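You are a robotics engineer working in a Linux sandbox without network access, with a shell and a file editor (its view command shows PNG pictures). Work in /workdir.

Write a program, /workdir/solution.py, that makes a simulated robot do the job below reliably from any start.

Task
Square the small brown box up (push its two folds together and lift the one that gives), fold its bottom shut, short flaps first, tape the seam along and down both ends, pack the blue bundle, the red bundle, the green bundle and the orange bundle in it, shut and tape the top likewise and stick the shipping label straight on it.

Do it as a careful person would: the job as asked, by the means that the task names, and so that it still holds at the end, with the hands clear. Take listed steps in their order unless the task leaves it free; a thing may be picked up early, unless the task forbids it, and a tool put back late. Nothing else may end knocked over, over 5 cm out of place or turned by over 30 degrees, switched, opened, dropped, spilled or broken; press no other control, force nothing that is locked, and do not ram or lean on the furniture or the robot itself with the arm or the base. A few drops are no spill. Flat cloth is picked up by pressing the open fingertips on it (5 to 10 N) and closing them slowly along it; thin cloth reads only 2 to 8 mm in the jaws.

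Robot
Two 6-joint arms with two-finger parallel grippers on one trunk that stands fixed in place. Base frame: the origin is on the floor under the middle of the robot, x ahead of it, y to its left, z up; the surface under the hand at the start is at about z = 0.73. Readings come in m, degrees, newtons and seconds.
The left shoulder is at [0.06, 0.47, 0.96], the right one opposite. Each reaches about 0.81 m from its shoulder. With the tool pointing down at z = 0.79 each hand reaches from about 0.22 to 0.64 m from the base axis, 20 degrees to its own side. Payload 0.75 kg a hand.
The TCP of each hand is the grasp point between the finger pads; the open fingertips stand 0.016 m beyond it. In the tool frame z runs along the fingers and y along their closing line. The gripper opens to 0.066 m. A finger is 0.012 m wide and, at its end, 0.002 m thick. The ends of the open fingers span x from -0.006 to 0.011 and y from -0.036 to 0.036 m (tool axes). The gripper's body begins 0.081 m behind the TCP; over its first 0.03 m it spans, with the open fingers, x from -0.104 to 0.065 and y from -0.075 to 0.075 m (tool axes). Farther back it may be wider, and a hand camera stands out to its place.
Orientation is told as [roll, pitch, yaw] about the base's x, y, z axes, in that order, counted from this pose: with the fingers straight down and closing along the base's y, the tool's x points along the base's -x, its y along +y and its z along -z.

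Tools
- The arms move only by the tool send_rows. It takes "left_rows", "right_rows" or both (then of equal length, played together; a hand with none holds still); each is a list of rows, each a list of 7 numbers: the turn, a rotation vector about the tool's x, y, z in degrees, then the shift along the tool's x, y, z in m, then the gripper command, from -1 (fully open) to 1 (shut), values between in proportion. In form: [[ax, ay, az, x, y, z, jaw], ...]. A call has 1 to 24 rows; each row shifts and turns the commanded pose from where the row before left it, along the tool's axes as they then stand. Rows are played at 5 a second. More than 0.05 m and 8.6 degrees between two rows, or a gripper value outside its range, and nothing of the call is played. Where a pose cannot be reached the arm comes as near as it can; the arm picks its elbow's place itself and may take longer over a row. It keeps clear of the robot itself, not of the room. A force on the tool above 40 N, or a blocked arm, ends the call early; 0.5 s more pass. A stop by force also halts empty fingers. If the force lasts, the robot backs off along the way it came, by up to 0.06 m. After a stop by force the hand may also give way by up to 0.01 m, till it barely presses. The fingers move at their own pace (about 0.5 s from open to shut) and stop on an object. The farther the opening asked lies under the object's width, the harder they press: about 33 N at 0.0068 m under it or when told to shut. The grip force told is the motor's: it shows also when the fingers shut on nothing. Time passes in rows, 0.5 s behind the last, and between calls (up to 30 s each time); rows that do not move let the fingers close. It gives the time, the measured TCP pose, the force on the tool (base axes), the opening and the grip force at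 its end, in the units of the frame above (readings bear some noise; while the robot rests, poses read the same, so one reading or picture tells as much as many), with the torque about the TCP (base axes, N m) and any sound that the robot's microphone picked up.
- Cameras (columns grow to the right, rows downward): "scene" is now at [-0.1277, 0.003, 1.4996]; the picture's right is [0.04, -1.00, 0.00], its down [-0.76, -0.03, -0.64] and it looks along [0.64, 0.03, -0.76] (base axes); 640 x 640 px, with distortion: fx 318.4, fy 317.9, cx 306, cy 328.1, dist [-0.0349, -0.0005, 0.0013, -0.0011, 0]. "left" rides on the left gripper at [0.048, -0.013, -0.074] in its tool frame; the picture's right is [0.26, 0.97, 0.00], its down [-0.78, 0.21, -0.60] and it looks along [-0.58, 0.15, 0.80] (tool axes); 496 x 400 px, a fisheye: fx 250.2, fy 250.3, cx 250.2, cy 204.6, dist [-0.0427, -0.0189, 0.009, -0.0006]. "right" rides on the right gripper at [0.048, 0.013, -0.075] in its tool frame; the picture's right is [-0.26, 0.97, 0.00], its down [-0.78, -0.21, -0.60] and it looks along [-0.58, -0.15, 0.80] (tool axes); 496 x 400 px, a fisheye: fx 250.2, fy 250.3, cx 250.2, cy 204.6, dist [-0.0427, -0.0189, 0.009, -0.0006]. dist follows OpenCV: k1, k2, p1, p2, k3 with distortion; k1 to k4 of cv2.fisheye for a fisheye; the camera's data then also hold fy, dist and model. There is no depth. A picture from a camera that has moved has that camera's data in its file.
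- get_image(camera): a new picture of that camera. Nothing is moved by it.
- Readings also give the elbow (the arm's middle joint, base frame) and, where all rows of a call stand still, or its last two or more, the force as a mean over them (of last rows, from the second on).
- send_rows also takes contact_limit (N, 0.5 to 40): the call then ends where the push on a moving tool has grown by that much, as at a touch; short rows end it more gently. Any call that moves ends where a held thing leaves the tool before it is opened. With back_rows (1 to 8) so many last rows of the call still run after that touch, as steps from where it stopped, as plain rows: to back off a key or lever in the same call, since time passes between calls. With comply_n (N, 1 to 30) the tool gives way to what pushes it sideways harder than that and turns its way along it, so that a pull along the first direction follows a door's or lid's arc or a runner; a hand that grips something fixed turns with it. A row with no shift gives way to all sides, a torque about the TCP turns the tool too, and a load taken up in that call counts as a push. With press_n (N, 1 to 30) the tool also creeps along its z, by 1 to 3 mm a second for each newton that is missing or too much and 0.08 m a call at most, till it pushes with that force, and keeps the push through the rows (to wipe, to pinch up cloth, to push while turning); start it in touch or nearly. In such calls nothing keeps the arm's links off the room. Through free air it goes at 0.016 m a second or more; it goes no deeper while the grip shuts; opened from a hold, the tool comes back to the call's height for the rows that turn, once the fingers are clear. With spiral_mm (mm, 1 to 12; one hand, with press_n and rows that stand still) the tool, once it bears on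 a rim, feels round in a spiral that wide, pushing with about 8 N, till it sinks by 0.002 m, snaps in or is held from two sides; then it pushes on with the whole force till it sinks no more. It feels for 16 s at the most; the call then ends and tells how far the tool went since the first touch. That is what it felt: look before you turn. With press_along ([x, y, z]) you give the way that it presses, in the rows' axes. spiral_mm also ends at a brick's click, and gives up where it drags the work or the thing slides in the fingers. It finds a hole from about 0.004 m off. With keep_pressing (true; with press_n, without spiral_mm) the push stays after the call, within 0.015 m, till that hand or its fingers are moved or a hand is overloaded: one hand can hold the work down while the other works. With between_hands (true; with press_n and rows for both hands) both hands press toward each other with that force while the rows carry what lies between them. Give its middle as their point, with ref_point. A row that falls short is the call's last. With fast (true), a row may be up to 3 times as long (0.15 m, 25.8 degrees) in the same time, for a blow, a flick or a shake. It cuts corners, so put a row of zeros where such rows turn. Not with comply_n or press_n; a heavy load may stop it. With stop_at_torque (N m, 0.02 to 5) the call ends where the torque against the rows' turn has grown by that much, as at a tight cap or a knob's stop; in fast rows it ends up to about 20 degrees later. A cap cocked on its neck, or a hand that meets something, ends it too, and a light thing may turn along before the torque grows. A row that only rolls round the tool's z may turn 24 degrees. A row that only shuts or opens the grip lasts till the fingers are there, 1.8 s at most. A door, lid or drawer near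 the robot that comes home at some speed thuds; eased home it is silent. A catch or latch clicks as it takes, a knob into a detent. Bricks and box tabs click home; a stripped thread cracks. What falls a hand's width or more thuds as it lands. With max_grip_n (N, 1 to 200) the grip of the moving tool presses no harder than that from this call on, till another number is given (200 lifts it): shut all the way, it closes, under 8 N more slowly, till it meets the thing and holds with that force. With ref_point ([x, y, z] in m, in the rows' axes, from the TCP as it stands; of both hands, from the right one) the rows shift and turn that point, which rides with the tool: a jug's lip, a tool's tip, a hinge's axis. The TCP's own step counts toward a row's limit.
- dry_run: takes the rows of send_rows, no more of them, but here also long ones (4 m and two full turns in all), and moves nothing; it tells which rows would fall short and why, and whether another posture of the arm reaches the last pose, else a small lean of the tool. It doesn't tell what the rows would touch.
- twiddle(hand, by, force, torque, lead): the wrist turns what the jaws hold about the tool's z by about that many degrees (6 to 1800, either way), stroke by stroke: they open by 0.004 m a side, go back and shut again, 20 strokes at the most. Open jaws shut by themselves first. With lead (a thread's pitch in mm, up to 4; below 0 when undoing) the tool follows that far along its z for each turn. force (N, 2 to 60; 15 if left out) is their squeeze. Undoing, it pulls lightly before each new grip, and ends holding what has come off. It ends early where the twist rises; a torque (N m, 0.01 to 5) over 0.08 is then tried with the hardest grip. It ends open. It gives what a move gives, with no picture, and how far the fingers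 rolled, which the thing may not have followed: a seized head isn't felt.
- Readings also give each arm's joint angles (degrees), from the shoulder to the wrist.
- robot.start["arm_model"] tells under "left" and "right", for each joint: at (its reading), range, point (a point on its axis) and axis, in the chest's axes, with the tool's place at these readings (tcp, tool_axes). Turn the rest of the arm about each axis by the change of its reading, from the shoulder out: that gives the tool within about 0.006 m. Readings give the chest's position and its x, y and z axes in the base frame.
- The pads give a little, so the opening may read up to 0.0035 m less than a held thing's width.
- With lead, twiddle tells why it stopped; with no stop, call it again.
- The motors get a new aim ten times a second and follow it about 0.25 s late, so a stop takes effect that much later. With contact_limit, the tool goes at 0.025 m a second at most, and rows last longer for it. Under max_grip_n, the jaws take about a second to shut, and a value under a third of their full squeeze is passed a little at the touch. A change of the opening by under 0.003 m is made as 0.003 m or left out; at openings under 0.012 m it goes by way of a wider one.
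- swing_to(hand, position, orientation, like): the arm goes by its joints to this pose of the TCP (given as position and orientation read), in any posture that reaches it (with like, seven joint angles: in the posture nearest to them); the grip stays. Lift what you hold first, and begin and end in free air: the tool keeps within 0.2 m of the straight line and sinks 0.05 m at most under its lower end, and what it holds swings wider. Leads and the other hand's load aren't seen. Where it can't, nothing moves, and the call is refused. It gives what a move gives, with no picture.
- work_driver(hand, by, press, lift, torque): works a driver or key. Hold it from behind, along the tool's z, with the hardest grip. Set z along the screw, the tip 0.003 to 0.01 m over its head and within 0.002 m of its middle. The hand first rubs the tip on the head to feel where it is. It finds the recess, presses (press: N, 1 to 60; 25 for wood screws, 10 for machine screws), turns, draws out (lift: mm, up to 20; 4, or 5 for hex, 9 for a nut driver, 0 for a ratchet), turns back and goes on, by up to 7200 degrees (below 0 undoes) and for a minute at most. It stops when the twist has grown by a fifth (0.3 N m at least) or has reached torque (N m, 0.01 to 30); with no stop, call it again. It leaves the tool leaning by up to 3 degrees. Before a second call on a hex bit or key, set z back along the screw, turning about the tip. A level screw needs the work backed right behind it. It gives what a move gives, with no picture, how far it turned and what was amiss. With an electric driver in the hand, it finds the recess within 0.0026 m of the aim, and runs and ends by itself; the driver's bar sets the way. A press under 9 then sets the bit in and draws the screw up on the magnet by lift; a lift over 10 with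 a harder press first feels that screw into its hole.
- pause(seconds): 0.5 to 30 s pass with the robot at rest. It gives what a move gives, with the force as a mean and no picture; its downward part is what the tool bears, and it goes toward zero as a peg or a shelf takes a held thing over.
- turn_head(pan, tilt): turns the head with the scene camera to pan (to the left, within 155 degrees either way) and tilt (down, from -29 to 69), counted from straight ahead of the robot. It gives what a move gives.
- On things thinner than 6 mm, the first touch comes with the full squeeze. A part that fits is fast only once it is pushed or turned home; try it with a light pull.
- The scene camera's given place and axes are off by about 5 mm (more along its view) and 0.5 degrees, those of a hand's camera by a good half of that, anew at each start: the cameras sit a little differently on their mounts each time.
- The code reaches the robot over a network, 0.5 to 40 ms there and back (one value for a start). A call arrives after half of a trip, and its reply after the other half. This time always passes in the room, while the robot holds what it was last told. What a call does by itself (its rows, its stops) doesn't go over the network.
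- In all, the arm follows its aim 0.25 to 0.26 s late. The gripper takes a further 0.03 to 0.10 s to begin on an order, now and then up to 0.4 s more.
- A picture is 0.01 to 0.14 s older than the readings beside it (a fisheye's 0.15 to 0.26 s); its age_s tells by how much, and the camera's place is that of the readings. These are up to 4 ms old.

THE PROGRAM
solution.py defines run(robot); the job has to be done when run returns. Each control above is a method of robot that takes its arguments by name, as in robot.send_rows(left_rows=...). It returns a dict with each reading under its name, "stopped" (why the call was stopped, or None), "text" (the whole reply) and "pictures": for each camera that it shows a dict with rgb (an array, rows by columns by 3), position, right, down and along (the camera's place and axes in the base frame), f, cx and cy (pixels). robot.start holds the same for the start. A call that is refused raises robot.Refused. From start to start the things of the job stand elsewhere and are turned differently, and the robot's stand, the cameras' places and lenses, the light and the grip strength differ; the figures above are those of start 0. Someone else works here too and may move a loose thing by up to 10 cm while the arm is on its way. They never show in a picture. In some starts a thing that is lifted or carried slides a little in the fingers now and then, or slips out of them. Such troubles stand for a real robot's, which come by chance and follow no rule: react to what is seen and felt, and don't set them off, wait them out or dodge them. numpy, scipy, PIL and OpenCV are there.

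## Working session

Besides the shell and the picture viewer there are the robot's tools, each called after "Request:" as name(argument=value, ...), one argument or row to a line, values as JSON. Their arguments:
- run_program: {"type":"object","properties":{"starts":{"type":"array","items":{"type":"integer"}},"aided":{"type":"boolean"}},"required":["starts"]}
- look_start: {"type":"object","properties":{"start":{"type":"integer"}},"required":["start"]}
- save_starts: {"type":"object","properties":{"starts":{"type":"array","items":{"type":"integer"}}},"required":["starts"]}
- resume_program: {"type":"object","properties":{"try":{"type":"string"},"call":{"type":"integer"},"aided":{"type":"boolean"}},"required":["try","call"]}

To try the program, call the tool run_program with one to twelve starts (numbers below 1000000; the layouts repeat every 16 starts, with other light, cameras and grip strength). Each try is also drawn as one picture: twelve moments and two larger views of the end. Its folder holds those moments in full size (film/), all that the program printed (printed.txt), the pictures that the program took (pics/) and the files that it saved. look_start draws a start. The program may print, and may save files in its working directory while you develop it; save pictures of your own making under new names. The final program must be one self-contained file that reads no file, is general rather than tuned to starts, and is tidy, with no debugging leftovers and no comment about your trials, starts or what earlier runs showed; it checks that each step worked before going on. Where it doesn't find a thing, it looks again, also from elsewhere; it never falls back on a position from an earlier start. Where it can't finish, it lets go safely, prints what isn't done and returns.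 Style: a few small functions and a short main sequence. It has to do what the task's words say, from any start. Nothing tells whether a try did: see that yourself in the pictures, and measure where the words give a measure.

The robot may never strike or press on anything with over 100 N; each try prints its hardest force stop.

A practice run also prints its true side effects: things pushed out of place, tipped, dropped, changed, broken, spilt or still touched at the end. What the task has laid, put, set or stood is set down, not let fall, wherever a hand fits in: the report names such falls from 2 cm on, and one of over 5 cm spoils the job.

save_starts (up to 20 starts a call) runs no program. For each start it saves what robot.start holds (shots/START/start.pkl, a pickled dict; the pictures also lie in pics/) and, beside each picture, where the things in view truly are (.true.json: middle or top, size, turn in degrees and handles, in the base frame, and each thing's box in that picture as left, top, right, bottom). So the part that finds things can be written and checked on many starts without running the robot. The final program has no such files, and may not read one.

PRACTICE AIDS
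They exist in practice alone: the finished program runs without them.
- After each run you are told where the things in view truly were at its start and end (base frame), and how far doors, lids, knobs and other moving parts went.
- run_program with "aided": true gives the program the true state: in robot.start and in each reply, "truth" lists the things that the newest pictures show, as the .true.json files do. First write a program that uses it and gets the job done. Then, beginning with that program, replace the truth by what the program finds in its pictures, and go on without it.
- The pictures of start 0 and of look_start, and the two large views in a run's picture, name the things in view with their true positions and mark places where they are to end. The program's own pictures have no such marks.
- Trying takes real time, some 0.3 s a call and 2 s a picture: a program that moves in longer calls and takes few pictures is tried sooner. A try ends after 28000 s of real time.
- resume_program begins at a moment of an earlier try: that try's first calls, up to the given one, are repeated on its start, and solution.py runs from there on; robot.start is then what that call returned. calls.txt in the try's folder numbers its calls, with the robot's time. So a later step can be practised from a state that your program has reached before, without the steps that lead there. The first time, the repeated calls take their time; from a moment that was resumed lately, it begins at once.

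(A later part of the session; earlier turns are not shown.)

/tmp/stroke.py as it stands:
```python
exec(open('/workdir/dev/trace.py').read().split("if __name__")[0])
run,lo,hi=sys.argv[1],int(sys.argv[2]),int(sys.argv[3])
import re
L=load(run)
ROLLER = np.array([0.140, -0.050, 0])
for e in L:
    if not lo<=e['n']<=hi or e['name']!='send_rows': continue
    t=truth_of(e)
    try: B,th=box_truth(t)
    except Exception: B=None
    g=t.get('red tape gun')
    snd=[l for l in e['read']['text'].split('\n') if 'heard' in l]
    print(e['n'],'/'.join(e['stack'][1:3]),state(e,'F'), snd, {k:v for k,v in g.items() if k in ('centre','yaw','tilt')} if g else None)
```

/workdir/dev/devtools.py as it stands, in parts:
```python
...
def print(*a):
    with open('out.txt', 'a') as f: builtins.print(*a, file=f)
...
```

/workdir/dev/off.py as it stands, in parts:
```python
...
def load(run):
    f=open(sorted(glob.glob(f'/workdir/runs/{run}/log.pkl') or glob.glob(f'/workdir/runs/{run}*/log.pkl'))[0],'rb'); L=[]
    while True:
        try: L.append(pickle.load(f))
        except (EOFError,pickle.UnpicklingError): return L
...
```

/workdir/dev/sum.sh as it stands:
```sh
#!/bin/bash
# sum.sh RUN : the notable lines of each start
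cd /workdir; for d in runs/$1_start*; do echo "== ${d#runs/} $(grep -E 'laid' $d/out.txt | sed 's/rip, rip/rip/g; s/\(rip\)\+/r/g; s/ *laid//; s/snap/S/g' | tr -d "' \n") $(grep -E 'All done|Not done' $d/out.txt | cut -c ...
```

Request:
run_program(
  starts=[71,72,73,74,75,76,77,78,79,80,81,82],
  aided=true,
)

```text
start 71: the program ran to its end; ended at 1192 s after 984 calls; force stops 0; side effects: none; picture: runs/090_start71/film.png
truly, at the start (base frame, m): blue bundle middle [0.309, 0.264, 0.78], turned 77.0 degrees; small brown box inside top [0.419, 0.028, 0.816], turned -91.0 degrees; red bundle middle [0.408, 0.236, 0.78], turned -106.0 degrees; green bundle middle [0.508, 0.23, 0.78], turned -98.0 degrees; orange bundle middle [0.7, 0.248, 0.78], turned 48.0 degrees; shipping label middle [0.487, -0.315, 0.805], turned -98.0 degrees; small brown box back bottom flap middle [0.368, -0.136, 0.741], turned to 0.0 degrees (shut 90.0, open 0.0); small brown box front bottom flap middle [0.371, 0.029, 0.732], turned to 0.0 degrees (shut 90.0, open 0.0); small brown box left bottom flap middle [0.375, 0.056, 0.739], turned to 0.0 degrees (shut 90.0, open 0.0); small brown box back wall middle [0.471, -0.138, 0.741], turned to 178.0 degrees (shut 90.0, open 0.0); small brown box left wall middle [0.474, 0.055, 0.739], turned to 2.0 degrees (shut 90.0, open 0.0); small brown box back top flap middle [0.573, -0.139, 0.741], turned to 0.0 degrees (shut 90.0, open 0.0); small brown box front top flap middle [0.576, 0.026, 0.732], turned to 0.0 degrees (shut 90.0, open 0.0); small brown box left top flap middle [0.572, 0.053, 0.739], turned to 0.0 degrees (shut 90.0, open 0.0); label feeder middle [0.512, -0.319, 0.767], turned -98.0 degrees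; leaflet middle [0.72, -0.075, 0.863], turned -93.0 degrees
truly, at the end (base frame, m): small brown box middle [0.429, 0.001, 0.792], turned -33.0 degrees; shipping label middle [0.362, -0.107, 0.855], turned 57.0 degrees; red tape gun middle [0.474, -0.541, 0.759], turned -5.0 degrees; label feeder middle [0.512, -0.319, 0.767], turned -98.0 degrees; small brown box back top flap middle [0.364, -0.108, 0.853], turned to 90.2 degrees (shut 90.0, open 0.0); small brown box back wall middle [0.341, -0.143, 0.792], turned to 92.0 degrees (shut 90.0, open 0.0); small brown box right top flap middle [0.442, -0.111, 0.849], turned to 89.9 degrees (shut 90.0, open 0.0); small brown box right wall middle [0.478, -0.133, 0.792], turned to 88.0 degrees (shut 90.0, open 0.0)
truly, parts that move: small brown box back bottom flap turns from 90 (shut) to 0 (open) degrees: 0 at the start, 0 to 90.3 on the way, 90 at the end; small brown box front bottom flap turns from 90 (shut) to 0 (open) degrees: 0 at the start, 0 to 90.3 on the way, 90 at the end; small brown box left bottom flap turns from 90 (shut) to 0 (open) degrees: 0 at the start, -0.3 to 143.9 on the way, 89.7 at the end; small brown box back wall turns from 90 (shut) to 0 (open) degrees: 178 at the start, 45 to 178 on the way, 92 at the end; small brown box left wall turns from 90 (shut) to 0 (open) degrees: 2 at the start, 2 to 135 on the way, 88 at the end; small brown box back top flap turns from 90 (shut) to 0 (open) degrees: 0 at the start, -1.1 to 90.3 on the way, 90.2 at the end; small brown box front top flap turns from 90 (shut) to 0 (open) degrees: 0 at the start, 0 to 90.3 on the way, 90.2 at the end; small brown box left top flap turns from 90 (shut) to 0 (open) degrees: 0 at the start, -1.2 to 97.9 on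 the way, 89.9 at the end

start 72: the program ran to its end; ended at 1257 s after 1034 calls; force stops 0; side effects: none; picture: runs/090_start72/film.png
truly, at the start (base frame, m): small brown box middle [0.404, -0.047, 0.732], turned -72.0 degrees; blue bundle middle [0.312, 0.208, 0.78], turned 91.0 degrees; small brown box inside top [0.352, -0.064, 0.816], turned -72.0 degrees; red bundle middle [0.423, 0.192, 0.78], turned -90.0 degrees; green bundle middle [0.524, 0.172, 0.78], turned -96.0 degrees; orange bundle middle [0.64, 0.235, 0.78], turned 87.0 degrees; shipping label middle [0.529, -0.364, 0.805], turned -98.0 degrees; small brown box left bottom flap middle [0.302, -0.051, 0.739], turned to 0.0 degrees (shut 90.0, open 0.0); small brown box left wall middle [0.396, -0.021, 0.739], turned to 2.0 degrees (shut 90.0, open 0.0); small brown box front bottom flap middle [0.307, -0.079, 0.732], turned to 0.0 degrees (shut 90.0, open 0.0); small brown box left top flap middle [0.489, 0.01, 0.739], turned to 0.0 degrees (shut 90.0, open 0.0); small brown box back bottom flap middle [0.358, -0.236, 0.741], turned to 0.0 degrees (shut 90.0, open 0.0); small brown box front top flap middle [0.502, -0.015, 0.732], turned to -0.0 degrees (shut 90.0, open 0.0); small brown box back wall middle [0.456, -0.204, 0.741], turned to 178.0 degrees (shut 90.0, open 0.0); small brown box back top flap middle [0.553, -0.172, 0.741], turned to 0.0 degrees (shut 90.0, open 0.0)
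truly, at the end (base frame, m): small brown box middle [0.432, 0.008, 0.792], turned -32.0 degrees; shipping label middle [0.366, -0.095, 0.855], turned 58.0 degrees; label feeder middle [0.555, -0.368, 0.767], turned -98.0 degrees; red tape gun middle [0.543, -0.583, 0.759], turned 7.0 degrees; small brown box back top flap middle [0.37, -0.103, 0.853], turned to 90.2 degrees (shut 90.0, open 0.0); small brown box back wall middle [0.348, -0.138, 0.792], turned to 92.2 degrees (shut 90.0, open 0.0); small brown box right top flap middle [0.449, -0.103, 0.849], turned to 89.9 degrees (shut 90.0, open 0.0)
truly, parts that move: small brown box left bottom flap turns from 90 (shut) to 0 (open) degrees: 0 at the start, -1 to 143.6 on the way, 89.7 at the end; small brown box left wall turns from 90 (shut) to 0 (open) degrees: 2 at the start, 2 to 135 on the way, 87.8 at the end; small brown box front bottom flap turns from 90 (shut) to 0 (open) degrees: 0 at the start, 0 to 90.3 on the way, 90 at the end; small brown box left top flap turns from 90 (shut) to 0 (open) degrees: 0 at the start, -0.1 to 99.3 on the way, 89.9 at the end; small brown box back bottom flap turns from 90 (shut) to 0 (open) degrees: 0 at the start, 0 to 90.3 on the way, 90 at the end; small brown box front top flap turns from 90 (shut) to 0 (open) degrees: -0 at the start, -2.1 to 90.3 on the way, 90.1 at the end; small brown box back wall turns from 90 (shut) to 0 (open) degrees: 178 at the start, 45 to 178 on the way, 92.2 at the end; small brown box back top flap turns from 90 (shut) to 0 (open) degrees: 0 at the start, -1.4 to 90.3 on the way, 90.2 at the end

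start 73: the program ran to its end; ended at 1276 s after 1047 calls; force stops 0; side effects: none; picture: runs/090_start73/film.png
truly, at the start (base frame, m): blue bundle middle [0.337, 0.186, 0.78], turned 83.0 degrees; small brown box inside top [0.391, -0.028, 0.816], turned -90.0 degrees; red bundle middle [0.347, 0.302, 0.78], turned 174.0 degrees; green bundle middle [0.429, 0.176, 0.78], turned -106.0 degrees; orange bundle middle [0.631, 0.198, 0.78], turned -156.0 degrees; shipping label middle [0.521, -0.39, 0.805], turned -90.0 degrees; small brown box left bottom flap middle [0.347, 0.0, 0.739], turned to 0.0 degrees (shut 90.0, open 0.0); small brown box front bottom flap middle [0.343, -0.028, 0.732], turned to 0.0 degrees (shut 90.0, open 0.0); small brown box back bottom flap middle [0.343, -0.192, 0.741], turned to 0.0 degrees (shut 90.0, open 0.0); small brown box left wall middle [0.446, 0.0, 0.739], turned to 2.0 degrees (shut 90.0, open 0.0); small brown box back wall middle [0.446, -0.192, 0.741], turned to 178.0 degrees (shut 90.0, open 0.0); small brown box left top flap middle [0.545, 0.0, 0.739], turned to 0.0 degrees (shut 90.0, open 0.0); small brown box front top flap middle [0.549, -0.028, 0.732], turned to 0.0 degrees (shut 90.0, open 0.0); small brown box back top flap middle [0.549, -0.192, 0.741], turned to 0.0 degrees (shut 90.0, open 0.0); leaflet middle [0.735, -0.11, 0.863], turned -90.0 degrees
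truly, at the end (base frame, m): small brown box middle [0.424, 0.004, 0.792], turned -33.0 degrees; shipping label middle [0.354, -0.105, 0.855], turned 58.0 degrees; red tape gun middle [0.468, -0.552, 0.759], turned 4.0 degrees; label feeder middle [0.547, -0.39, 0.767], turned -90.0 degrees; small brown box back top flap middle [0.36, -0.105, 0.853], turned to 90.2 degrees (shut 90.0, open 0.0); small brown box back wall middle [0.337, -0.141, 0.792], turned to 91.9 degrees (shut 90.0, open 0.0); small brown box right top flap middle [0.439, -0.107, 0.849], turned to 89.9 degrees (shut 90.0, open 0.0); small brown box right wall middle [0.475, -0.129, 0.792], turned to 88.1 degrees (shut 90.0, open 0.0)
truly, parts that move: small brown box left bottom flap turns from 90 (shut) to 0 (open) degrees: 0 at the start, -1 to 143.7 on the way, 89.7 at the end; small brown box front bottom flap turns from 90 (shut) to 0 (open) degrees: 0 at the start, 0 to 90.3 on the way, 90 at the end; small brown box back bottom flap turns from 90 (shut) to 0 (open) degrees: 0 at the start, 0 to 90.3 on the way, 90 at the end; small brown box left wall turns from 90 (shut) to 0 (open) degrees: 2 at the start, 2 to 135 on the way, 88.1 at the end; small brown box back wall turns from 90 (shut) to 0 (open) degrees: 178 at the start, 45 to 178 on the way, 91.9 at the end; small brown box left top flap turns from 90 (shut) to 0 (open) degrees: 0 at the start, -2.5 to 100 on the way, 89.9 at the end; small brown box front top flap turns from 90 (shut) to 0 (open) degrees: 0 at the start, -0.1 to 90.3 on the way, 90.2 at the end; small brown box back top flap turns from 90 (shut) to 0 (open) degrees: 0 at the start, -0.4 to 90.3 on the way, 90.2 at the end

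start 74: the program ran to its end; ended at 1209 s after 995 calls; force stops 0; side effects: none; picture: runs/090_start74/film.png
truly, at the start (base frame, m): small brown box middle [0.455, -0.019, 0.732], turned -89.0 degrees; blue bundle middle [0.375, 0.277, 0.78], turned -120.0 degrees; small brown box inside top [0.4, -0.02, 0.816], turned -89.0 degrees; red bundle middle [0.466, 0.21, 0.78], turned -91.0 degrees; green bundle middle [0.534, 0.315, 0.78], turned -88.0 degrees; orange bundle middle [0.688, 0.216, 0.78], turned 59.0 degrees; shipping label middle [0.545, -0.38, 0.805], turned -83.0 degrees; small brown box back bottom flap middle [0.355, -0.186, 0.741], turned to 0.0 degrees (shut 90.0, open 0.0); small brown box front bottom flap middle [0.352, -0.021, 0.732], turned to 0.0 degrees (shut 90.0, open 0.0); small brown box left bottom flap middle [0.356, 0.007, 0.739], turned to 0.0 degrees (shut 90.0, open 0.0); small brown box back wall middle [0.457, -0.184, 0.741], turned to 178.0 degrees (shut 90.0, open 0.0); small brown box left wall middle [0.454, 0.008, 0.739], turned to 2.0 degrees (shut 90.0, open 0.0); small brown box back top flap middle [0.56, -0.183, 0.741], turned to 0.0 degrees (shut 90.0, open 0.0); small brown box front top flap middle [0.557, -0.018, 0.732], turned to 0.0 degrees (shut 90.0, open 0.0); small brown box left top flap middle [0.553, 0.01, 0.739], turned to 0.0 degrees (shut 90.0, open 0.0); label feeder middle [0.571, -0.377, 0.767], turned -83.0 degrees
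truly, at the end (base frame, m): small brown box middle [0.451, 0.007, 0.792], turned -34.0 degrees; shipping label middle [0.381, -0.099, 0.855], turned 56.0 degrees; label feeder middle [0.571, -0.377, 0.767], turned -83.0 degrees; red tape gun middle [0.588, -0.593, 0.759], turned -5.0 degrees; small brown box back top flap middle [0.38, -0.098, 0.853], turned to 90.2 degrees (shut 90.0, open 0.0); small brown box back wall middle [0.357, -0.133, 0.792], turned to 90.5 degrees (shut 90.0, open 0.0); small brown box right top flap middle [0.462, -0.102, 0.849], turned to 89.9 degrees (shut 90.0, open 0.0)
truly, parts that move: small brown box back bottom flap turns from 90 (shut) to 0 (open) degrees: 0 at the start, 0 to 90.3 on the way, 90 at the end; small brown box front bottom flap turns from 90 (shut) to 0 (open) degrees: 0 at the start, 0 to 90.3 on the way, 90 at the end; small brown box left bottom flap turns from 90 (shut) to 0 (open) degrees: 0 at the start, -0.8 to 144 on the way, 89.7 at the end; small brown box back wall turns from 90 (shut) to 0 (open) degrees: 178 at the start, 45 to 178 on the way, 90.5 at the end; small brown box left wall turns from 90 (shut) to 0 (open) degrees: 2 at the start, 2 to 135 on the way, 89.5 at the end; small brown box back top flap turns from 90 (shut) to 0 (open) degrees: 0 at the start, -0.8 to 90.3 on the way, 90.2 at the end; small brown box front top flap turns from 90 (shut) to 0 (open) degrees: 0 at the start, -0.4 to 90.3 on the way, 90.2 at the end; small brown box left top flap turns from 90 (shut) to 0 (open) degrees: 0 at the start, -0.9 to 99.7 on the way, 89.9 at the end

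start 75: the program ran to its end; ended at 1195 s after 975 calls; force stops 0; side effects: none; picture: runs/090_start75/film.png
truly, at the start (base frame, m): small brown box middle [0.45, 0.152, 0.732], turned -91.0 degrees; blue bundle middle [0.311, 0.424, 0.78], turned 71.0 degrees; small brown box inside top [0.395, 0.153, 0.816], turned -91.0 degrees; red bundle middle [0.414, 0.356, 0.78], turned -113.0 degrees; green bundle middle [0.506, 0.4, 0.78], turned -96.0 degrees; orange bundle middle [0.643, 0.451, 0.78], turned 106.0 degrees; shipping label middle [0.534, -0.215, 0.805], turned -87.0 degrees; small brown box back bottom flap middle [0.345, -0.011, 0.741], turned to 0.0 degrees (shut 90.0, open 0.0); small brown box front bottom flap middle [0.347, 0.153, 0.732], turned to 0.0 degrees (shut 90.0, open 0.0); small brown box back wall middle [0.447, -0.013, 0.741], turned to 178.0 degrees (shut 90.0, open 0.0); small brown box left bottom flap middle [0.352, 0.181, 0.739], turned to 0.0 degrees (shut 90.0, open 0.0); small brown box left wall middle [0.45, 0.179, 0.739], turned to 2.0 degrees (shut 90.0, open 0.0); small brown box back top flap middle [0.55, -0.015, 0.741], turned to 0.0 degrees (shut 90.0, open 0.0); small brown box front top flap middle [0.552, 0.15, 0.732], turned to 0.0 degrees (shut 90.0, open 0.0); small brown box left top flap middle [0.549, 0.178, 0.739], turned to 0.0 degrees (shut 90.0, open 0.0); label feeder middle [0.56, -0.213, 0.767], turned -87.0 degrees
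truly, at the end (base frame, m): small brown box middle [0.417, 0.051, 0.792], turned -28.0 degrees; shipping label middle [0.372, -0.065, 0.855], turned 62.0 degrees; red tape gun middle [0.464, -0.395, 0.759], turned -8.0 degrees; label feeder middle [0.56, -0.213, 0.767], turned -87.0 degrees
truly, parts that move: small brown box back bottom flap turns from 90 (shut) to 0 (open) degrees: 0 at the start, 0 to 90.3 on the way, 90 at the end; small brown box front bottom flap turns from 90 (shut) to 0 (open) degrees: 0 at the start, 0 to 90.3 on the way, 90 at the end; small brown box back wall turns from 90 (shut) to 0 (open) degrees: 178 at the start, 45.1 to 178 on the way, 92 at the end; small brown box left bottom flap turns from 90 (shut) to 0 (open) degrees: 0 at the start, -2.2 to 143.3 on the way, 89.7 at the end; small brown box left wall turns from 90 (shut) to 0 (open) degrees: 2 at the start, 2 to 134.9 on the way, 88 at the end; small brown box back top flap turns from 90 (shut) to 0 (open) degrees: 0 at the start, -1.5 to 90.3 on the way, 90.2 at the end; small brown box front top flap turns from 90 (shut) to 0 (open) degrees: 0 at the start, 0 to 90.3 on the way, 90.1 at the end; small brown box left top flap turns from 90 (shut) to 0 (open) degrees: 0 at the start, -2 to 97.9 on the way, 89.9 at the end

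start 76: the program ran to its end; ended at 1182 s after 976 calls; force stops 0; side effects: none; picture: runs/090_start76/film.png
truly, at the start (base frame, m): small brown box middle [0.444, 0.084, 0.732], turned -93.0 degrees; blue bundle middle [0.369, 0.331, 0.78], turned -88.0 degrees; small brown box inside top [0.389, 0.087, 0.816], turned -93.0 degrees; red bundle middle [0.458, 0.299, 0.78], turned -104.0 degrees; green bundle middle [0.555, 0.268, 0.78], turned -91.0 degrees; orange bundle middle [0.672, 0.256, 0.78], turned 6.0 degrees; shipping label middle [0.528, -0.334, 0.805], turned -71.0 degrees; small brown box back bottom flap middle [0.333, -0.075, 0.741], turned to 0.0 degrees (shut 90.0, open 0.0); small brown box back wall middle [0.435, -0.081, 0.741], turned to 178.0 degrees (shut 90.0, open 0.0); small brown box front bottom flap middle [0.341, 0.089, 0.732], turned to 0.0 degrees (shut 90.0, open 0.0); small brown box back top flap middle [0.538, -0.086, 0.741], turned to 0.0 degrees (shut 90.0, open 0.0); small brown box left bottom flap middle [0.346, 0.117, 0.739], turned to 0.0 degrees (shut 90.0, open 0.0); small brown box left wall middle [0.445, 0.112, 0.739], turned to 2.0 degrees (shut 90.0, open 0.0); small brown box front top flap middle [0.546, 0.079, 0.732], turned to 0.0 degrees (shut 90.0, open 0.0); small brown box left top flap middle [0.544, 0.107, 0.739], turned to 0.0 degrees (shut 90.0, open 0.0); label feeder middle [0.553, -0.326, 0.767], turned -71.0 degrees
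truly, at the end (base frame, m): small brown box middle [0.448, 0.012, 0.792], turned -33.0 degrees; shipping label middle [0.385, -0.097, 0.855], turned 57.0 degrees; label feeder middle [0.553, -0.326, 0.767], turned -71.0 degrees; red tape gun middle [0.567, -0.538, 0.759], turned 6.0 degrees; small brown box back top flap middle [0.384, -0.097, 0.853], turned to 90.2 degrees (shut 90.0, open 0.0); small brown box back wall middle [0.361, -0.132, 0.792], turned to 92.0 degrees (shut 90.0, open 0.0); small brown box right top flap middle [0.462, -0.099, 0.849], turned to 89.9 degrees (shut 90.0, open 0.0)
truly, parts that move: small brown box back bottom flap turns from 90 (shut) to 0 (open) degrees: 0 at the start, 0 to 90.3 on the way, 90 at the end; small brown box back wall turns from 90 (shut) to 0 (open) degrees: 178 at the start, 45 to 178 on the way, 92 at the end; small brown box front bottom flap turns from 90 (shut) to 0 (open) degrees: 0 at the start, 0 to 90.3 on the way, 90 at the end; small brown box back top flap turns from 90 (shut) to 0 (open) degrees: 0 at the start, -0.8 to 90.3 on the way, 90.2 at the end; small brown box left bottom flap turns from 90 (shut) to 0 (open) degrees: 0 at the start, 0 to 143.4 on the way, 89.7 at the end; small brown box left wall turns from 90 (shut) to 0 (open) degrees: 2 at the start, 2 to 135 on the way, 88 at the end; small brown box front top flap turns from 90 (shut) to 0 (open) degrees: 0 at the start, 0 to 90.3 on the way, 90.2 at the end; small brown box left top flap turns from 90 (shut) to 0 (open) degrees: 0 at the start, -0.5 to 99.2 on the way, 89.9 at the end

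start 77: the program ran to its end; ended at 1276 s after 1035 calls; force stops 0; side effects: none; picture: runs/090_start77/film.png
truly, at the start (base frame, m): blue bundle middle [0.3, 0.257, 0.78], turned 78.0 degrees; small brown box inside top [0.367, 0.042, 0.816], turned -93.0 degrees; red bundle middle [0.426, 0.379, 0.78], turned 131.0 degrees; green bundle middle [0.549, 0.225, 0.78], turned -98.0 degrees; orange bundle middle [0.698, 0.304, 0.78], turned -91.0 degrees; shipping label middle [0.49, -0.317, 0.805], turned -101.0 degrees; small brown box back bottom flap middle [0.309, -0.12, 0.741], turned to 0.0 degrees (shut 90.0, open 0.0); small brown box back wall middle [0.412, -0.126, 0.741], turned to 178.0 degrees (shut 90.0, open 0.0); small brown box front bottom flap middle [0.319, 0.045, 0.732], turned to 0.0 degrees (shut 90.0, open 0.0); small brown box left bottom flap middle [0.325, 0.072, 0.739], turned to 0.0 degrees (shut 90.0, open 0.0); small brown box left wall middle [0.423, 0.067, 0.739], turned to 2.0 degrees (shut 90.0, open 0.0); small brown box back top flap middle [0.514, -0.132, 0.741], turned to 0.0 degrees (shut 90.0, open 0.0); small brown box front top flap middle [0.524, 0.033, 0.732], turned to 0.0 degrees (shut 90.0, open 0.0); small brown box left top flap middle [0.522, 0.061, 0.739], turned to 0.0 degrees (shut 90.0, open 0.0); label feeder middle [0.516, -0.322, 0.767], turned -101.0 degrees; leaflet middle [0.716, -0.097, 0.863], turned -88.0 degrees
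truly, at the end (base frame, m): small brown box middle [0.427, -0.003, 0.792], turned -35.0 degrees; shipping label middle [0.356, -0.113, 0.855], turned 55.0 degrees; red tape gun middle [0.5, -0.521, 0.759], turned 7.0 degrees; label feeder middle [0.516, -0.322, 0.767], turned -101.0 degrees; small brown box back top flap middle [0.359, -0.11, 0.853], turned to 90.2 degrees (shut 90.0, open 0.0); small brown box right top flap middle [0.437, -0.115, 0.849], turned to 89.9 degrees (shut 90.0, open 0.0); small brown box back wall middle [0.335, -0.144, 0.792], turned to 92.2 degrees (shut 90.0, open 0.0); small brown box right wall middle [0.472, -0.138, 0.792], turned to 87.8 degrees (shut 90.0, open 0.0)
truly, parts that move: small brown box back bottom flap turns from 90 (shut) to 0 (open) degrees: 0 at the start, 0 to 90.3 on the way, 90 at the end; small brown box back wall turns from 90 (shut) to 0 (open) degrees: 178 at the start, 45 to 178 on the way, 92.2 at the end; small brown box front bottom flap turns from 90 (shut) to 0 (open) degrees: 0 at the start, 0 to 90.3 on the way, 90 at the end; small brown box left bottom flap turns from 90 (shut) to 0 (open) degrees: 0 at the start, -0.5 to 143.7 on the way, 89.7 at the end; small brown box left wall turns from 90 (shut) to 0 (open) degrees: 2 at the start, 2 to 135 on the way, 87.8 at the end; small brown box back top flap turns from 90 (shut) to 0 (open) degrees: 0 at the start, -1.5 to 90.3 on the way, 90.2 at the end; small brown box front top flap turns from 90 (shut) to 0 (open) degrees: 0 at the start, 0 to 90.3 on the way, 90.2 at the end; small brown box left top flap turns from 90 (shut) to 0 (open) degrees: 0 at the start, -1 to 99.5 on the way, 89.9 at the end

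start 78: the program ran to its end; ended at 1210 s after 993 calls; force stops 0; side effects: none; picture: runs/090_start78/film.png
truly, at the start (base frame, m): blue bundle middle [0.309, 0.219, 0.78], turned 73.0 degrees; small brown box inside top [0.377, -0.039, 0.816], turned -88.0 degrees; red bundle middle [0.416, 0.21, 0.78], turned -91.0 degrees; green bundle middle [0.534, 0.187, 0.78], turned -72.0 degrees; orange bundle middle [0.612, 0.282, 0.78], turned -87.0 degrees; shipping label middle [0.521, -0.39, 0.805], turned -90.0 degrees; small brown box left bottom flap middle [0.332, -0.013, 0.739], turned to 0.0 degrees (shut 90.0, open 0.0); small brown box front bottom flap middle [0.329, -0.04, 0.732], turned to 0.0 degrees (shut 90.0, open 0.0); small brown box left wall middle [0.43, -0.01, 0.739], turned to 2.0 degrees (shut 90.0, open 0.0); small brown box back bottom flap middle [0.334, -0.205, 0.741], turned to 0.0 degrees (shut 90.0, open 0.0); small brown box back wall middle [0.436, -0.202, 0.741], turned to 178.0 degrees (shut 90.0, open 0.0); small brown box left top flap middle [0.529, -0.007, 0.739], turned to 0.0 degrees (shut 90.0, open 0.0); small brown box front top flap middle [0.534, -0.034, 0.732], turned to 0.0 degrees (shut 90.0, open 0.0); small brown box back top flap middle [0.539, -0.199, 0.741], turned to 0.0 degrees (shut 90.0, open 0.0); leaflet middle [0.735, -0.11, 0.863], turned -90.0 degrees; label feeder middle [0.547, -0.39, 0.767], turned -90.0 degrees
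truly, at the end (base frame, m): small brown box middle [0.429, 0.001, 0.792], turned -35.0 degrees; shipping label middle [0.358, -0.105, 0.855], turned 55.0 degrees; red tape gun middle [0.471, -0.545, 0.759], turned 3.0 degrees; label feeder middle [0.547, -0.39, 0.767], turned -90.0 degrees; small brown box back top flap middle [0.36, -0.106, 0.853], turned to 90.2 degrees (shut 90.0, open 0.0); small brown box right top flap middle [0.439, -0.111, 0.849], turned to 89.9 degrees (shut 90.0, open 0.0); small brown box back wall middle [0.336, -0.14, 0.792], turned to 91.7 degrees (shut 90.0, open 0.0); small brown box right wall middle [0.474, -0.134, 0.792], turned to 88.3 degrees (shut 90.0, open 0.0)
truly, parts that move: small brown box left bottom flap turns from 90 (shut) to 0 (open) degrees: 0 at the start, -1.5 to 143.7 on the way, 89.7 at the end; small brown box front bottom flap turns from 90 (shut) to 0 (open) degrees: 0 at the start, 0 to 90.3 on the way, 90 at the end; small brown box left wall turns from 90 (shut) to 0 (open) degrees: 2 at the start, 2 to 135 on the way, 88.3 at the end; small brown box back bottom flap turns from 90 (shut) to 0 (open) degrees: 0 at the start, 0 to 90.3 on the way, 90 at the end; small brown box back wall turns from 90 (shut) to 0 (open) degrees: 178 at the start, 45 to 178 on the way, 91.7 at the end; small brown box left top flap turns from 90 (shut) to 0 (open) degrees: 0 at the start, -0.9 to 98.7 on the way, 89.9 at the end; small brown box front top flap turns from 90 (shut) to 0 (open) degrees: 0 at the start, 0 to 90.3 on the way, 90.2 at the end; small brown box back top flap turns from 90 (shut) to 0 (open) degrees: 0 at the start, -1.9 to 90.3 on the way, 90.2 at the end

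start 79: the program ran to its end; ended at 1136 s after 910 calls; force stops 0; side effects: none; picture: runs/090_start79/film.png
truly, at the start (base frame, m): blue bundle middle [0.291, 0.351, 0.78], turned -101.0 degrees; small brown box inside top [0.391, 0.022, 0.816], turned -90.0 degrees; red bundle middle [0.411, 0.281, 0.78], turned -86.0 degrees; green bundle middle [0.484, 0.33, 0.78], turned -79.0 degrees; orange bundle middle [0.586, 0.354, 0.78], turned 112.0 degrees; shipping label middle [0.521, -0.34, 0.805], turned -90.0 degrees; small brown box back bottom flap middle [0.343, -0.142, 0.741], turned to 0.0 degrees (shut 90.0, open 0.0); small brown box front bottom flap middle [0.343, 0.022, 0.732], turned to 0.0 degrees (shut 90.0, open 0.0); small brown box left bottom flap middle [0.347, 0.05, 0.739], turned to 0.0 degrees (shut 90.0, open 0.0); small brown box back wall middle [0.446, -0.142, 0.741], turned to 178.0 degrees (shut 90.0, open 0.0); small brown box left wall middle [0.446, 0.05, 0.739], turned to 2.0 degrees (shut 90.0, open 0.0); small brown box back top flap middle [0.549, -0.142, 0.741], turned to 0.0 degrees (shut 90.0, open 0.0); small brown box left top flap middle [0.545, 0.05, 0.739], turned to 0.0 degrees (shut 90.0, open 0.0); small brown box front top flap middle [0.549, 0.022, 0.732], turned to 0.0 degrees (shut 90.0, open 0.0)
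truly, at the end (base frame, m): small brown box middle [0.435, 0.004, 0.792], turned -33.0 degrees; shipping label middle [0.374, -0.098, 0.855], turned 57.0 degrees; red tape gun middle [0.463, -0.498, 0.759], turned 4.0 degrees; label feeder middle [0.547, -0.34, 0.767], turned -90.0 degrees; small brown box back top flap middle [0.367, -0.104, 0.853], turned to 90.2 degrees (shut 90.0, open 0.0); small brown box back wall middle [0.344, -0.139, 0.792], turned to 90.8 degrees (shut 90.0, open 0.0); small brown box right top flap middle [0.448, -0.106, 0.849], turned to 89.9 degrees (shut 90.0, open 0.0); small brown box right wall middle [0.483, -0.129, 0.792], turned to 89.2 degrees (shut 90.0, open 0.0)
truly, parts that move: small brown box back bottom flap turns from 90 (shut) to 0 (open) degrees: 0 at the start, 0 to 90.3 on the way, 90 at the end; small brown box front bottom flap turns from 90 (shut) to 0 (open) degrees: 0 at the start, 0 to 90.3 on the way, 90 at the end; small brown box left bottom flap turns from 90 (shut) to 0 (open) degrees: 0 at the start, -1 to 144.2 on the way, 89.7 at the end; small brown box back wall turns from 90 (shut) to 0 (open) degrees: 178 at the start, 45 to 178 on the way, 90.8 at the end; small brown box left wall turns from 90 (shut) to 0 (open) degrees: 2 at the start, 2 to 135 on the way, 89.2 at the end; small brown box back top flap turns from 90 (shut) to 0 (open) degrees: 0 at the start, -1.6 to 90.3 on the way, 90.2 at the end; small brown box left top flap turns from 90 (shut) to 0 (open) degrees: 0 at the start, -0.5 to 97.5 on the way, 89.9 at the end; small brown box front top flap turns from 90 (shut) to 0 (open) degrees: 0 at the start, 0 to 90.3 on the way, 90.2 at the end

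start 80: the program ran to its end; ended at 934 s after 783 calls; force stops 2, the hardest at 41 N; side effects: ship orange on the floor; ship orange was dropped, not set down; orange bundle was let fall 87 cm into its place; picture: runs/090_start80/film.png
truly, at the start (base frame, m): small brown box middle [0.374, -0.004, 0.732], turned -67.0 degrees; blue bundle middle [0.308, 0.216, 0.78], turned -81.0 degrees; small brown box inside top [0.324, -0.025, 0.816], turned -67.0 degrees; red bundle middle [0.46, 0.269, 0.78], turned 17.0 degrees; green bundle middle [0.622, 0.327, 0.78], turned 106.0 degrees; orange bundle middle [0.476, 0.171, 0.78], turned -3.0 degrees; shipping label middle [0.463, -0.37, 0.805], turned -90.0 degrees; small brown box left bottom flap middle [0.273, -0.017, 0.739], turned to 0.0 degrees (shut 90.0, open 0.0); small brown box front bottom flap middle [0.28, -0.044, 0.732], turned to 0.0 degrees (shut 90.0, open 0.0); small brown box left wall middle [0.364, 0.022, 0.739], turned to 2.0 degrees (shut 90.0, open 0.0); small brown box back bottom flap middle [0.345, -0.196, 0.741], turned to 0.0 degrees (shut 90.0, open 0.0); small brown box back wall middle [0.439, -0.155, 0.741], turned to 178.0 degrees (shut 90.0, open 0.0); small brown box left top flap middle [0.454, 0.06, 0.739], turned to 0.0 degrees (shut 90.0, open 0.0); small brown box front top flap middle [0.469, 0.037, 0.732], turned to 0.0 degrees (shut 90.0, open 0.0); small brown box back top flap middle [0.534, -0.115, 0.741], turned to 0.0 degrees (shut 90.0, open 0.0)
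truly, at the end (base frame, m): small brown box middle [0.457, 0.017, 0.792], turned -95.0 degrees; blue bundle middle [0.366, -0.067, 0.787], turned 175.0 degrees; red bundle middle [0.37, -0.024, 0.787], turned -2.0 degrees; green bundle middle [0.381, 0.096, 0.787], turned 175.0 degrees; orange bundle middle [0.396, 0.574, 0.018], turned -83.0 degrees; shipping label middle [0.463, -0.37, 0.805], turned -90.0 degrees; label feeder middle [0.489, -0.37, 0.767], turned -90.0 degrees; red tape gun middle [0.469, -0.582, 0.759], turned 18.0 degrees; small brown box left top flap middle [0.382, 0.133, 0.891], turned to 1.1 degrees (shut 90.0, open 0.0); small brown box right top flap middle [0.364, -0.089, 0.891], turned to 0.3 degrees (shut 90.0, open 0.0); small brown box left wall middle [0.382, 0.134, 0.792], turned to 88.2 degrees (shut 90.0, open 0.0)
truly, parts that move: small brown box left bottom flap turns from 90 (shut) to 0 (open) degrees: 0 at the start, -0.7 to 143.8 on the way, 89.8 at the end; small brown box front bottom flap turns from 90 (shut) to 0 (open) degrees: 0 at the start, 0 to 90.3 on the way, 90.1 at the end; small brown box left wall turns from 90 (shut) to 0 (open) degrees: 2 at the start, 2 to 135 on the way, 88.2 at the end; small brown box back bottom flap turns from 90 (shut) to 0 (open) degrees: 0 at the start, 0 to 90.3 on the way, 90.1 at the end; small brown box back wall turns from 90 (shut) to 0 (open) degrees: 178 at the start, 45 to 178 on the way, 91.8 at the end; small brown box left top flap turns from 90 (shut) to 0 (open) degrees: 0 at the start, -0.2 to 3 on the way, 1.1 at the end; small brown box front top flap turns from 90 (shut) to 0 (open) degrees: 0 at the start, -0.2 to 4.4 on the way, 1.2 at the end; small brown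 box back top flap turns from 90 (shut) to 0 (open) degrees: 0 at the start, -2.2 to 1.4 on the way, -1 at the end

start 81: the program ran to its end; ended at 1172 s after 968 calls; force stops 0; side effects: none; picture: runs/090_start81/film.png
truly, at the start (base frame, m): blue bundle middle [0.309, 0.308, 0.78], turned 121.0 degrees; small brown box inside top [0.391, 0.022, 0.816], turned -90.0 degrees; red bundle middle [0.416, 0.26, 0.78], turned -91.0 degrees; green bundle middle [0.501, 0.26, 0.78], turned -89.0 degrees; orange bundle middle [0.61, 0.306, 0.78], turned 31.0 degrees; shipping label middle [0.521, -0.34, 0.805], turned -90.0 degrees; small brown box back bottom flap middle [0.343, -0.142, 0.741], turned to 0.0 degrees (shut 90.0, open 0.0); small brown box front bottom flap middle [0.343, 0.022, 0.732], turned to 0.0 degrees (shut 90.0, open 0.0); small brown box left bottom flap middle [0.347, 0.05, 0.739], turned to 0.0 degrees (shut 90.0, open 0.0); small brown box back wall middle [0.446, -0.142, 0.741], turned to 178.0 degrees (shut 90.0, open 0.0); small brown box left wall middle [0.446, 0.05, 0.739], turned to 2.0 degrees (shut 90.0, open 0.0); small brown box back top flap middle [0.549, -0.142, 0.741], turned to 0.0 degrees (shut 90.0, open 0.0); small brown box front top flap middle [0.549, 0.022, 0.732], turned to 0.0 degrees (shut 90.0, open 0.0); small brown box left top flap middle [0.545, 0.05, 0.739], turned to 0.0 degrees (shut 90.0, open 0.0); label feeder middle [0.547, -0.34, 0.767], turned -90.0 degrees; leaflet middle [0.735, -0.06, 0.863], turned -90.0 degrees
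truly, at the end (base frame, m): small brown box middle [0.425, 0.008, 0.792], turned -32.0 degrees; shipping label middle [0.365, -0.094, 0.855], turned 57.0 degrees; red tape gun middle [0.485, -0.491, 0.759], turned 4.0 degrees; label feeder middle [0.547, -0.34, 0.767], turned -90.0 degrees; small brown box back top flap middle [0.362, -0.102, 0.853], turned to 90.2 degrees (shut 90.0, open 0.0); small brown box back wall middle [0.339, -0.138, 0.792], turned to 92.1 degrees (shut 90.0, open 0.0); small brown box right top flap middle [0.44, -0.104, 0.849], turned to 89.9 degrees (shut 90.0, open 0.0); small brown box right wall middle [0.476, -0.125, 0.792], turned to 87.9 degrees (shut 90.0, open 0.0)
truly, parts that move: small brown box back bottom flap turns from 90 (shut) to 0 (open) degrees: 0 at the start, -0.9 to 90.3 on the way, 90 at the end; small brown box front bottom flap turns from 90 (shut) to 0 (open) degrees: 0 at the start, -0.8 to 90.3 on the way, 90 at the end; small brown box left bottom flap turns from 90 (shut) to 0 (open) degrees: 0 at the start, -0.3 to 144.9 on the way, 89.7 at the end; small brown box back wall turns from 90 (shut) to 0 (open) degrees: 178 at the start, 45 to 178 on the way, 92.1 at the end; small brown box left wall turns from 90 (shut) to 0 (open) degrees: 2 at the start, 2 to 135 on the way, 87.9 at the end; small brown box back top flap turns from 90 (shut) to 0 (open) degrees: 0 at the start, -0.6 to 90.3 on the way, 90.2 at the end; small brown box front top flap turns from 90 (shut) to 0 (open) degrees: 0 at the start, -0.5 to 90.3 on the way, 90.2 at the end; small brown box left top flap turns from 90 (shut) to 0 (open) degrees: 0 at the start, -0.5 to 99.3 on the way, 89.9 at the end

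start 82: the program ran to its end; ended at 1195 s after 951 calls; force stops 0; side effects: none; picture: runs/090_start82/film.png
truly, at the start (base frame, m): blue bundle middle [0.331, 0.26, 0.78], turned -88.0 degrees; small brown box inside top [0.391, 0.022, 0.816], turned -90.0 degrees; red bundle middle [0.433, 0.305, 0.78], turned 116.0 degrees; green bundle middle [0.531, 0.269, 0.78], turned -101.0 degrees; orange bundle middle [0.657, 0.312, 0.78], turned -161.0 degrees; shipping label middle [0.521, -0.34, 0.805], turned -90.0 degrees; small brown box back bottom flap middle [0.343, -0.142, 0.741], turned to 0.0 degrees (shut 90.0, open 0.0); small brown box front bottom flap middle [0.343, 0.022, 0.732], turned to 0.0 degrees (shut 90.0, open 0.0); small brown box left bottom flap middle [0.347, 0.05, 0.739], turned to 0.0 degrees (shut 90.0, open 0.0); small brown box back wall middle [0.446, -0.142, 0.741], turned to 178.0 degrees (shut 90.0, open 0.0); small brown box left wall middle [0.446, 0.05, 0.739], turned to 2.0 degrees (shut 90.0, open 0.0); small brown box back top flap middle [0.549, -0.142, 0.741], turned to 0.0 degrees (shut 90.0, open 0.0); small brown box left top flap middle [0.545, 0.05, 0.739], turned to 0.0 degrees (shut 90.0, open 0.0); small brown box front top flap middle [0.549, 0.022, 0.732], turned to 0.0 degrees (shut 90.0, open 0.0)
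truly, at the end (base frame, m): small brown box middle [0.429, 0.008, 0.792], turned -34.0 degrees; shipping label middle [0.364, -0.096, 0.855], turned 56.0 degrees; red tape gun middle [0.473, -0.502, 0.759], turned 3.0 degrees; label feeder middle [0.547, -0.34, 0.767], turned -90.0 degrees; small brown box back top flap middle [0.362, -0.1, 0.853], turned to 90.2 degrees (shut 90.0, open 0.0); small brown box back wall middle [0.339, -0.135, 0.792], turned to 91.7 degrees (shut 90.0, open 0.0); small brown box right top flap middle [0.441, -0.103, 0.849], turned to 89.9 degrees (shut 90.0, open 0.0); small brown box right wall middle [0.477, -0.125, 0.792], turned to 88.3 degrees (shut 90.0, open 0.0)
truly, parts that move: small brown box back bottom flap turns from 90 (shut) to 0 (open) degrees: 0 at the start, 0 to 90.3 on the way, 90 at the end; small brown box front bottom flap turns from 90 (shut) to 0 (open) degrees: 0 at the start, 0 to 90.3 on the way, 90 at the end; small brown box left bottom flap turns from 90 (shut) to 0 (open) degrees: 0 at the start, -0.3 to 144.4 on the way, 89.7 at the end; small brown box back wall turns from 90 (shut) to 0 (open) degrees: 178 at the start, 45 to 178 on the way, 91.7 at the end; small brown box left wall turns from 90 (shut) to 0 (open) degrees: 2 at the start, 2 to 135 on the way, 88.3 at the end; small brown box back top flap turns from 90 (shut) to 0 (open) degrees: 0 at the start, -1.3 to 90.3 on the way, 90.2 at the end; small brown box left top flap turns from 90 (shut) to 0 (open) degrees: 0 at the start, -0.4 to 99 on the way, 89.9 at the end; small brown box front top flap turns from 90 (shut) to 0 (open) degrees: 0 at the start, 0 to 90.3 on the way, 90.2 at the end
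```

```bash
cd /workdir; dev/sum.sh 090 150 8; cat runs/090_start*/out.txt | grep -E "hover (blue|red|green|orange)" | awk '{print $3}' | sort -n | head -4 | tr '\n' ' '; python3 - <<'EOF'
exec(open('dev/off.py').read())
L=load('090_start80'); last=None
for e in L:
    t=[t for t in e['read'].get('truth',[]) if t['name']=='orange bundle']
    if t:
        k=(t[0]['centre'],t[0]['yaw'],t[0]['tilt'])
        if k!=last: print(e['n'],'/'.join(e['stack'][0:4]),*k,e['read']['left_opening'],np.round(e['read']['left_position'],3),np.round(e['read']['left_contact_force']))
        last=k
EOF
```

```text
== 090_start71 [r,r,r,r,,r,S,][r,r,r,r,r,r,S,] All done.
== 090_start72 [r,r,r,r,,r,S,][r,r,r,r,,r,S,] All done.
== 090_start73 [r,r,r,r,,r,S,][r,r,r,r,,r,S,] All done.
== 090_start74 [r,r,r,r,,r,S,][r,r,r,r,,r,S,] All done.
== 090_start75 [r,r,r,r,,r,S,][r,r,r,r,r,r,S,] All done.
== 090_start76 [r,r,r,r,,r,S,][r,r,r,r,,r,S,] All done.
== 090_start77 [r,r,r,r,r,r,S,][r,r,r,r,,r,S,] All done.
Trouble in pack: stopped in row 5 (left hand): the held thing left the tool;  504
== 090_start78 [r,r,r,r,,r,S,][r,r,r,r,r,r,S,] All done.
== 090_start79 [r,r,r,r,,r,S,][r,r,r,r,,r,S,] All done.
== 090_start80 [r,r,r,r,,r,S,] Not done: pack the orange bundle; fold its top shut; tape it
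   SOUND 663 pack/reach_for_box/enter heard: thud, thud
Trouble in pack: stopped in row 6 (left hand): the held thing left the tool;  663
Trouble in pack: stopped in row 6 (left hand): the force on the tool passed its limit at 40 N ;  703
Trouble in pack: stopped in row 6 (left hand): the force on the tool passed its limit at 41 N ;  723
Trouble in pack: the orange bundle was not found standing 755
Trouble in pack: the orange bundle was not found standing 782
== 090_start81 [r,r,r,r,,S,r,S,][r,r,r,r,,r,S,] All done.
== 090_start82 [r,r,r,r,,r,S,][r,r,r,r,r,r,S,] All done.
0.02 0.14 0.14 0.14 1 take_bearings/swing [0.476, 0.171, 0.78] -3.0 0 0.066 [0.361 0.471 1.05 ] [ 6. -0.  2.]
133 square_up/make_room/move_aside/take_bundle [0.477, 0.172, 0.78] -3.0 2 0.0365 [0.483 0.169 0.834] [-5.  2.  2.]
134 square_up/make_room/move_aside/take_bundle [0.477, 0.172, 0.78] -3.0 1 0.0365 [0.483 0.169 0.834] [-5.  3.  2.]
135 square_up/make_room/move_aside/move [0.425, 0.411, 0.9] 12.0 1 0.0365 [0.432 0.412 0.953] [ 8. -3. -2.]
136 square_up/make_room/move_aside/settle [0.427, 0.413, 0.9] 12.0 1 0.0365 [0.433 0.413 0.953] [-4.  2. -4.]
137 square_up/make_room/move_aside/settle [0.429, 0.411, 0.897] 12.0 1 0.0365 [0.436 0.412 0.951] [-8.  2. -5.]
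138 square_up/make_room/move_aside/move [0.428, 0.412, 0.78] 12.0 0 0.0365 [0.435 0.413 0.833] [-2.  1.  9.]
662 pack/move/_played/play [0.43, 0.412, 0.811] 12.0 0 0.0365 [0.434 0.411 0.862] [ -0.  -1. -10.]
663 pack/reach_for_box/enter/travel [0.396, 0.574, 0.018] -83.0 90 0.0 [0.433 0.412 1.054] [0. 1. 0.]
```

```bash
cd /workdir; cat dev/ends.py; python3 dev/stroke.py '090_start81' 2>&1 | head -24 | cut -c1-150; python3 dev/ends.py .82 090_start81 090_start71 090_start72 090_start75 090_start77 090_start79
```

```text
exec(open('/workdir/dev/off.py').read())
import sys
ims=[]
for r in sys.argv[2:]:
  L=[e for e in load(r) if 'pic' in e]
  k=[i for i,e in enumerate(L) if 'inspect' in e['stack']]
  for i in k+([k[-1]+1] if k[-1]+1<len(L) else []):
    e=L[i]; ims.append(overlay(view_of(e),[],**(dict(up=3.4,centre=(.38,-.08,float(sys.argv[1]))) if e['camera']=='scene' else {})))
sheet(ims,3 if len(ims)<7 else 4,scale=.8 if len(ims)<7 else .65)
== 090_start81 338
338 roller[-153 -3 72] t16 l0 lag[1 0 3] F[ 1  3 -7] 
339 roller[-152 -1 20] t1 l-0 lag[-1 2 1] F[  8  10 -11] 
340 roller[-154 1 -46] t-9 l-1 lag[-4 2 1] F[ 2  0 -2] 
343 roller[-147 -2 -46] t-9 l-0 lag[0 -0 1] F[-2 -1 -3] 
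344 roller[-127 -7 -47] t-6 l0 lag[11 -7 3] F[-13  -8   0]  rip
345 roller[-127 -7 -46] t-3 l0 lag[12 -8 2] F[-15 -10  -1] 
346 roller[-127 -1 -34] t-2 l0 lag[7 -4 1] F[-9 -1 -9]  rip
347 roller[-128 -2 -9] t-2 l0 lag[9 -5 4] F[  2  11 -11] box[2 1 1] rip
348 roller[-132 -5 -4] t-8 l0 lag[2 -1 1] F[ 10  11 -12] 
349 roller[-128 -7 15] t-4 l0 lag[4 -2 1] F[-2 -2 -7] 
350 roller[-97 -7 14] t5 l0 lag[4 -3 0] F[ -8 -11   2] 
351 roller[-96 -6 13] t6 l1 lag[6 1 12] F[-3 -6 13]  rip
352 roller[-94 -5 16] t5 l0 lag[5 -1 1] F[ 5  9 -9] 
353 roller[-73 -4 14] t5 l-0 lag[4 -2 1] F[ -6 -11   2] 
354 roller[-74 -5 13] t6 l1 lag[7 1 11] F[-3 -4 12]  rip
355 roller[3 -2 13] t6 l-0 lag[3 2 11] F[-4 -4 11]  rip, rip
359 roller[50 -0 13] t16 l0 lag[3 3 11] F[-3 -3 11]  rip
360 roller[96 -4 13] t18 l-0 lag[2 -0 9] F[-4  5  7]  rip, rip
361 roller[117 -2 11] t19 l-0 lag[6 2 1] F[-4  8 -9] 
365 roller[142 -9 2] t53 l2 lag[6 2 -0] F[-7  7 -6] 
366 roller[136 -9 -23] t61 l2 lag[4 2 -1] F[ 1 -2 -1] 
367 roller[127 -7 -29] t61 l1 lag[-6 1 -1] F[ 3  0 -2] 
368 roller[127 -14 -43] t58 l2 lag[-9 -2 -1] F[ 7 -2 -1]  snap, rip
```

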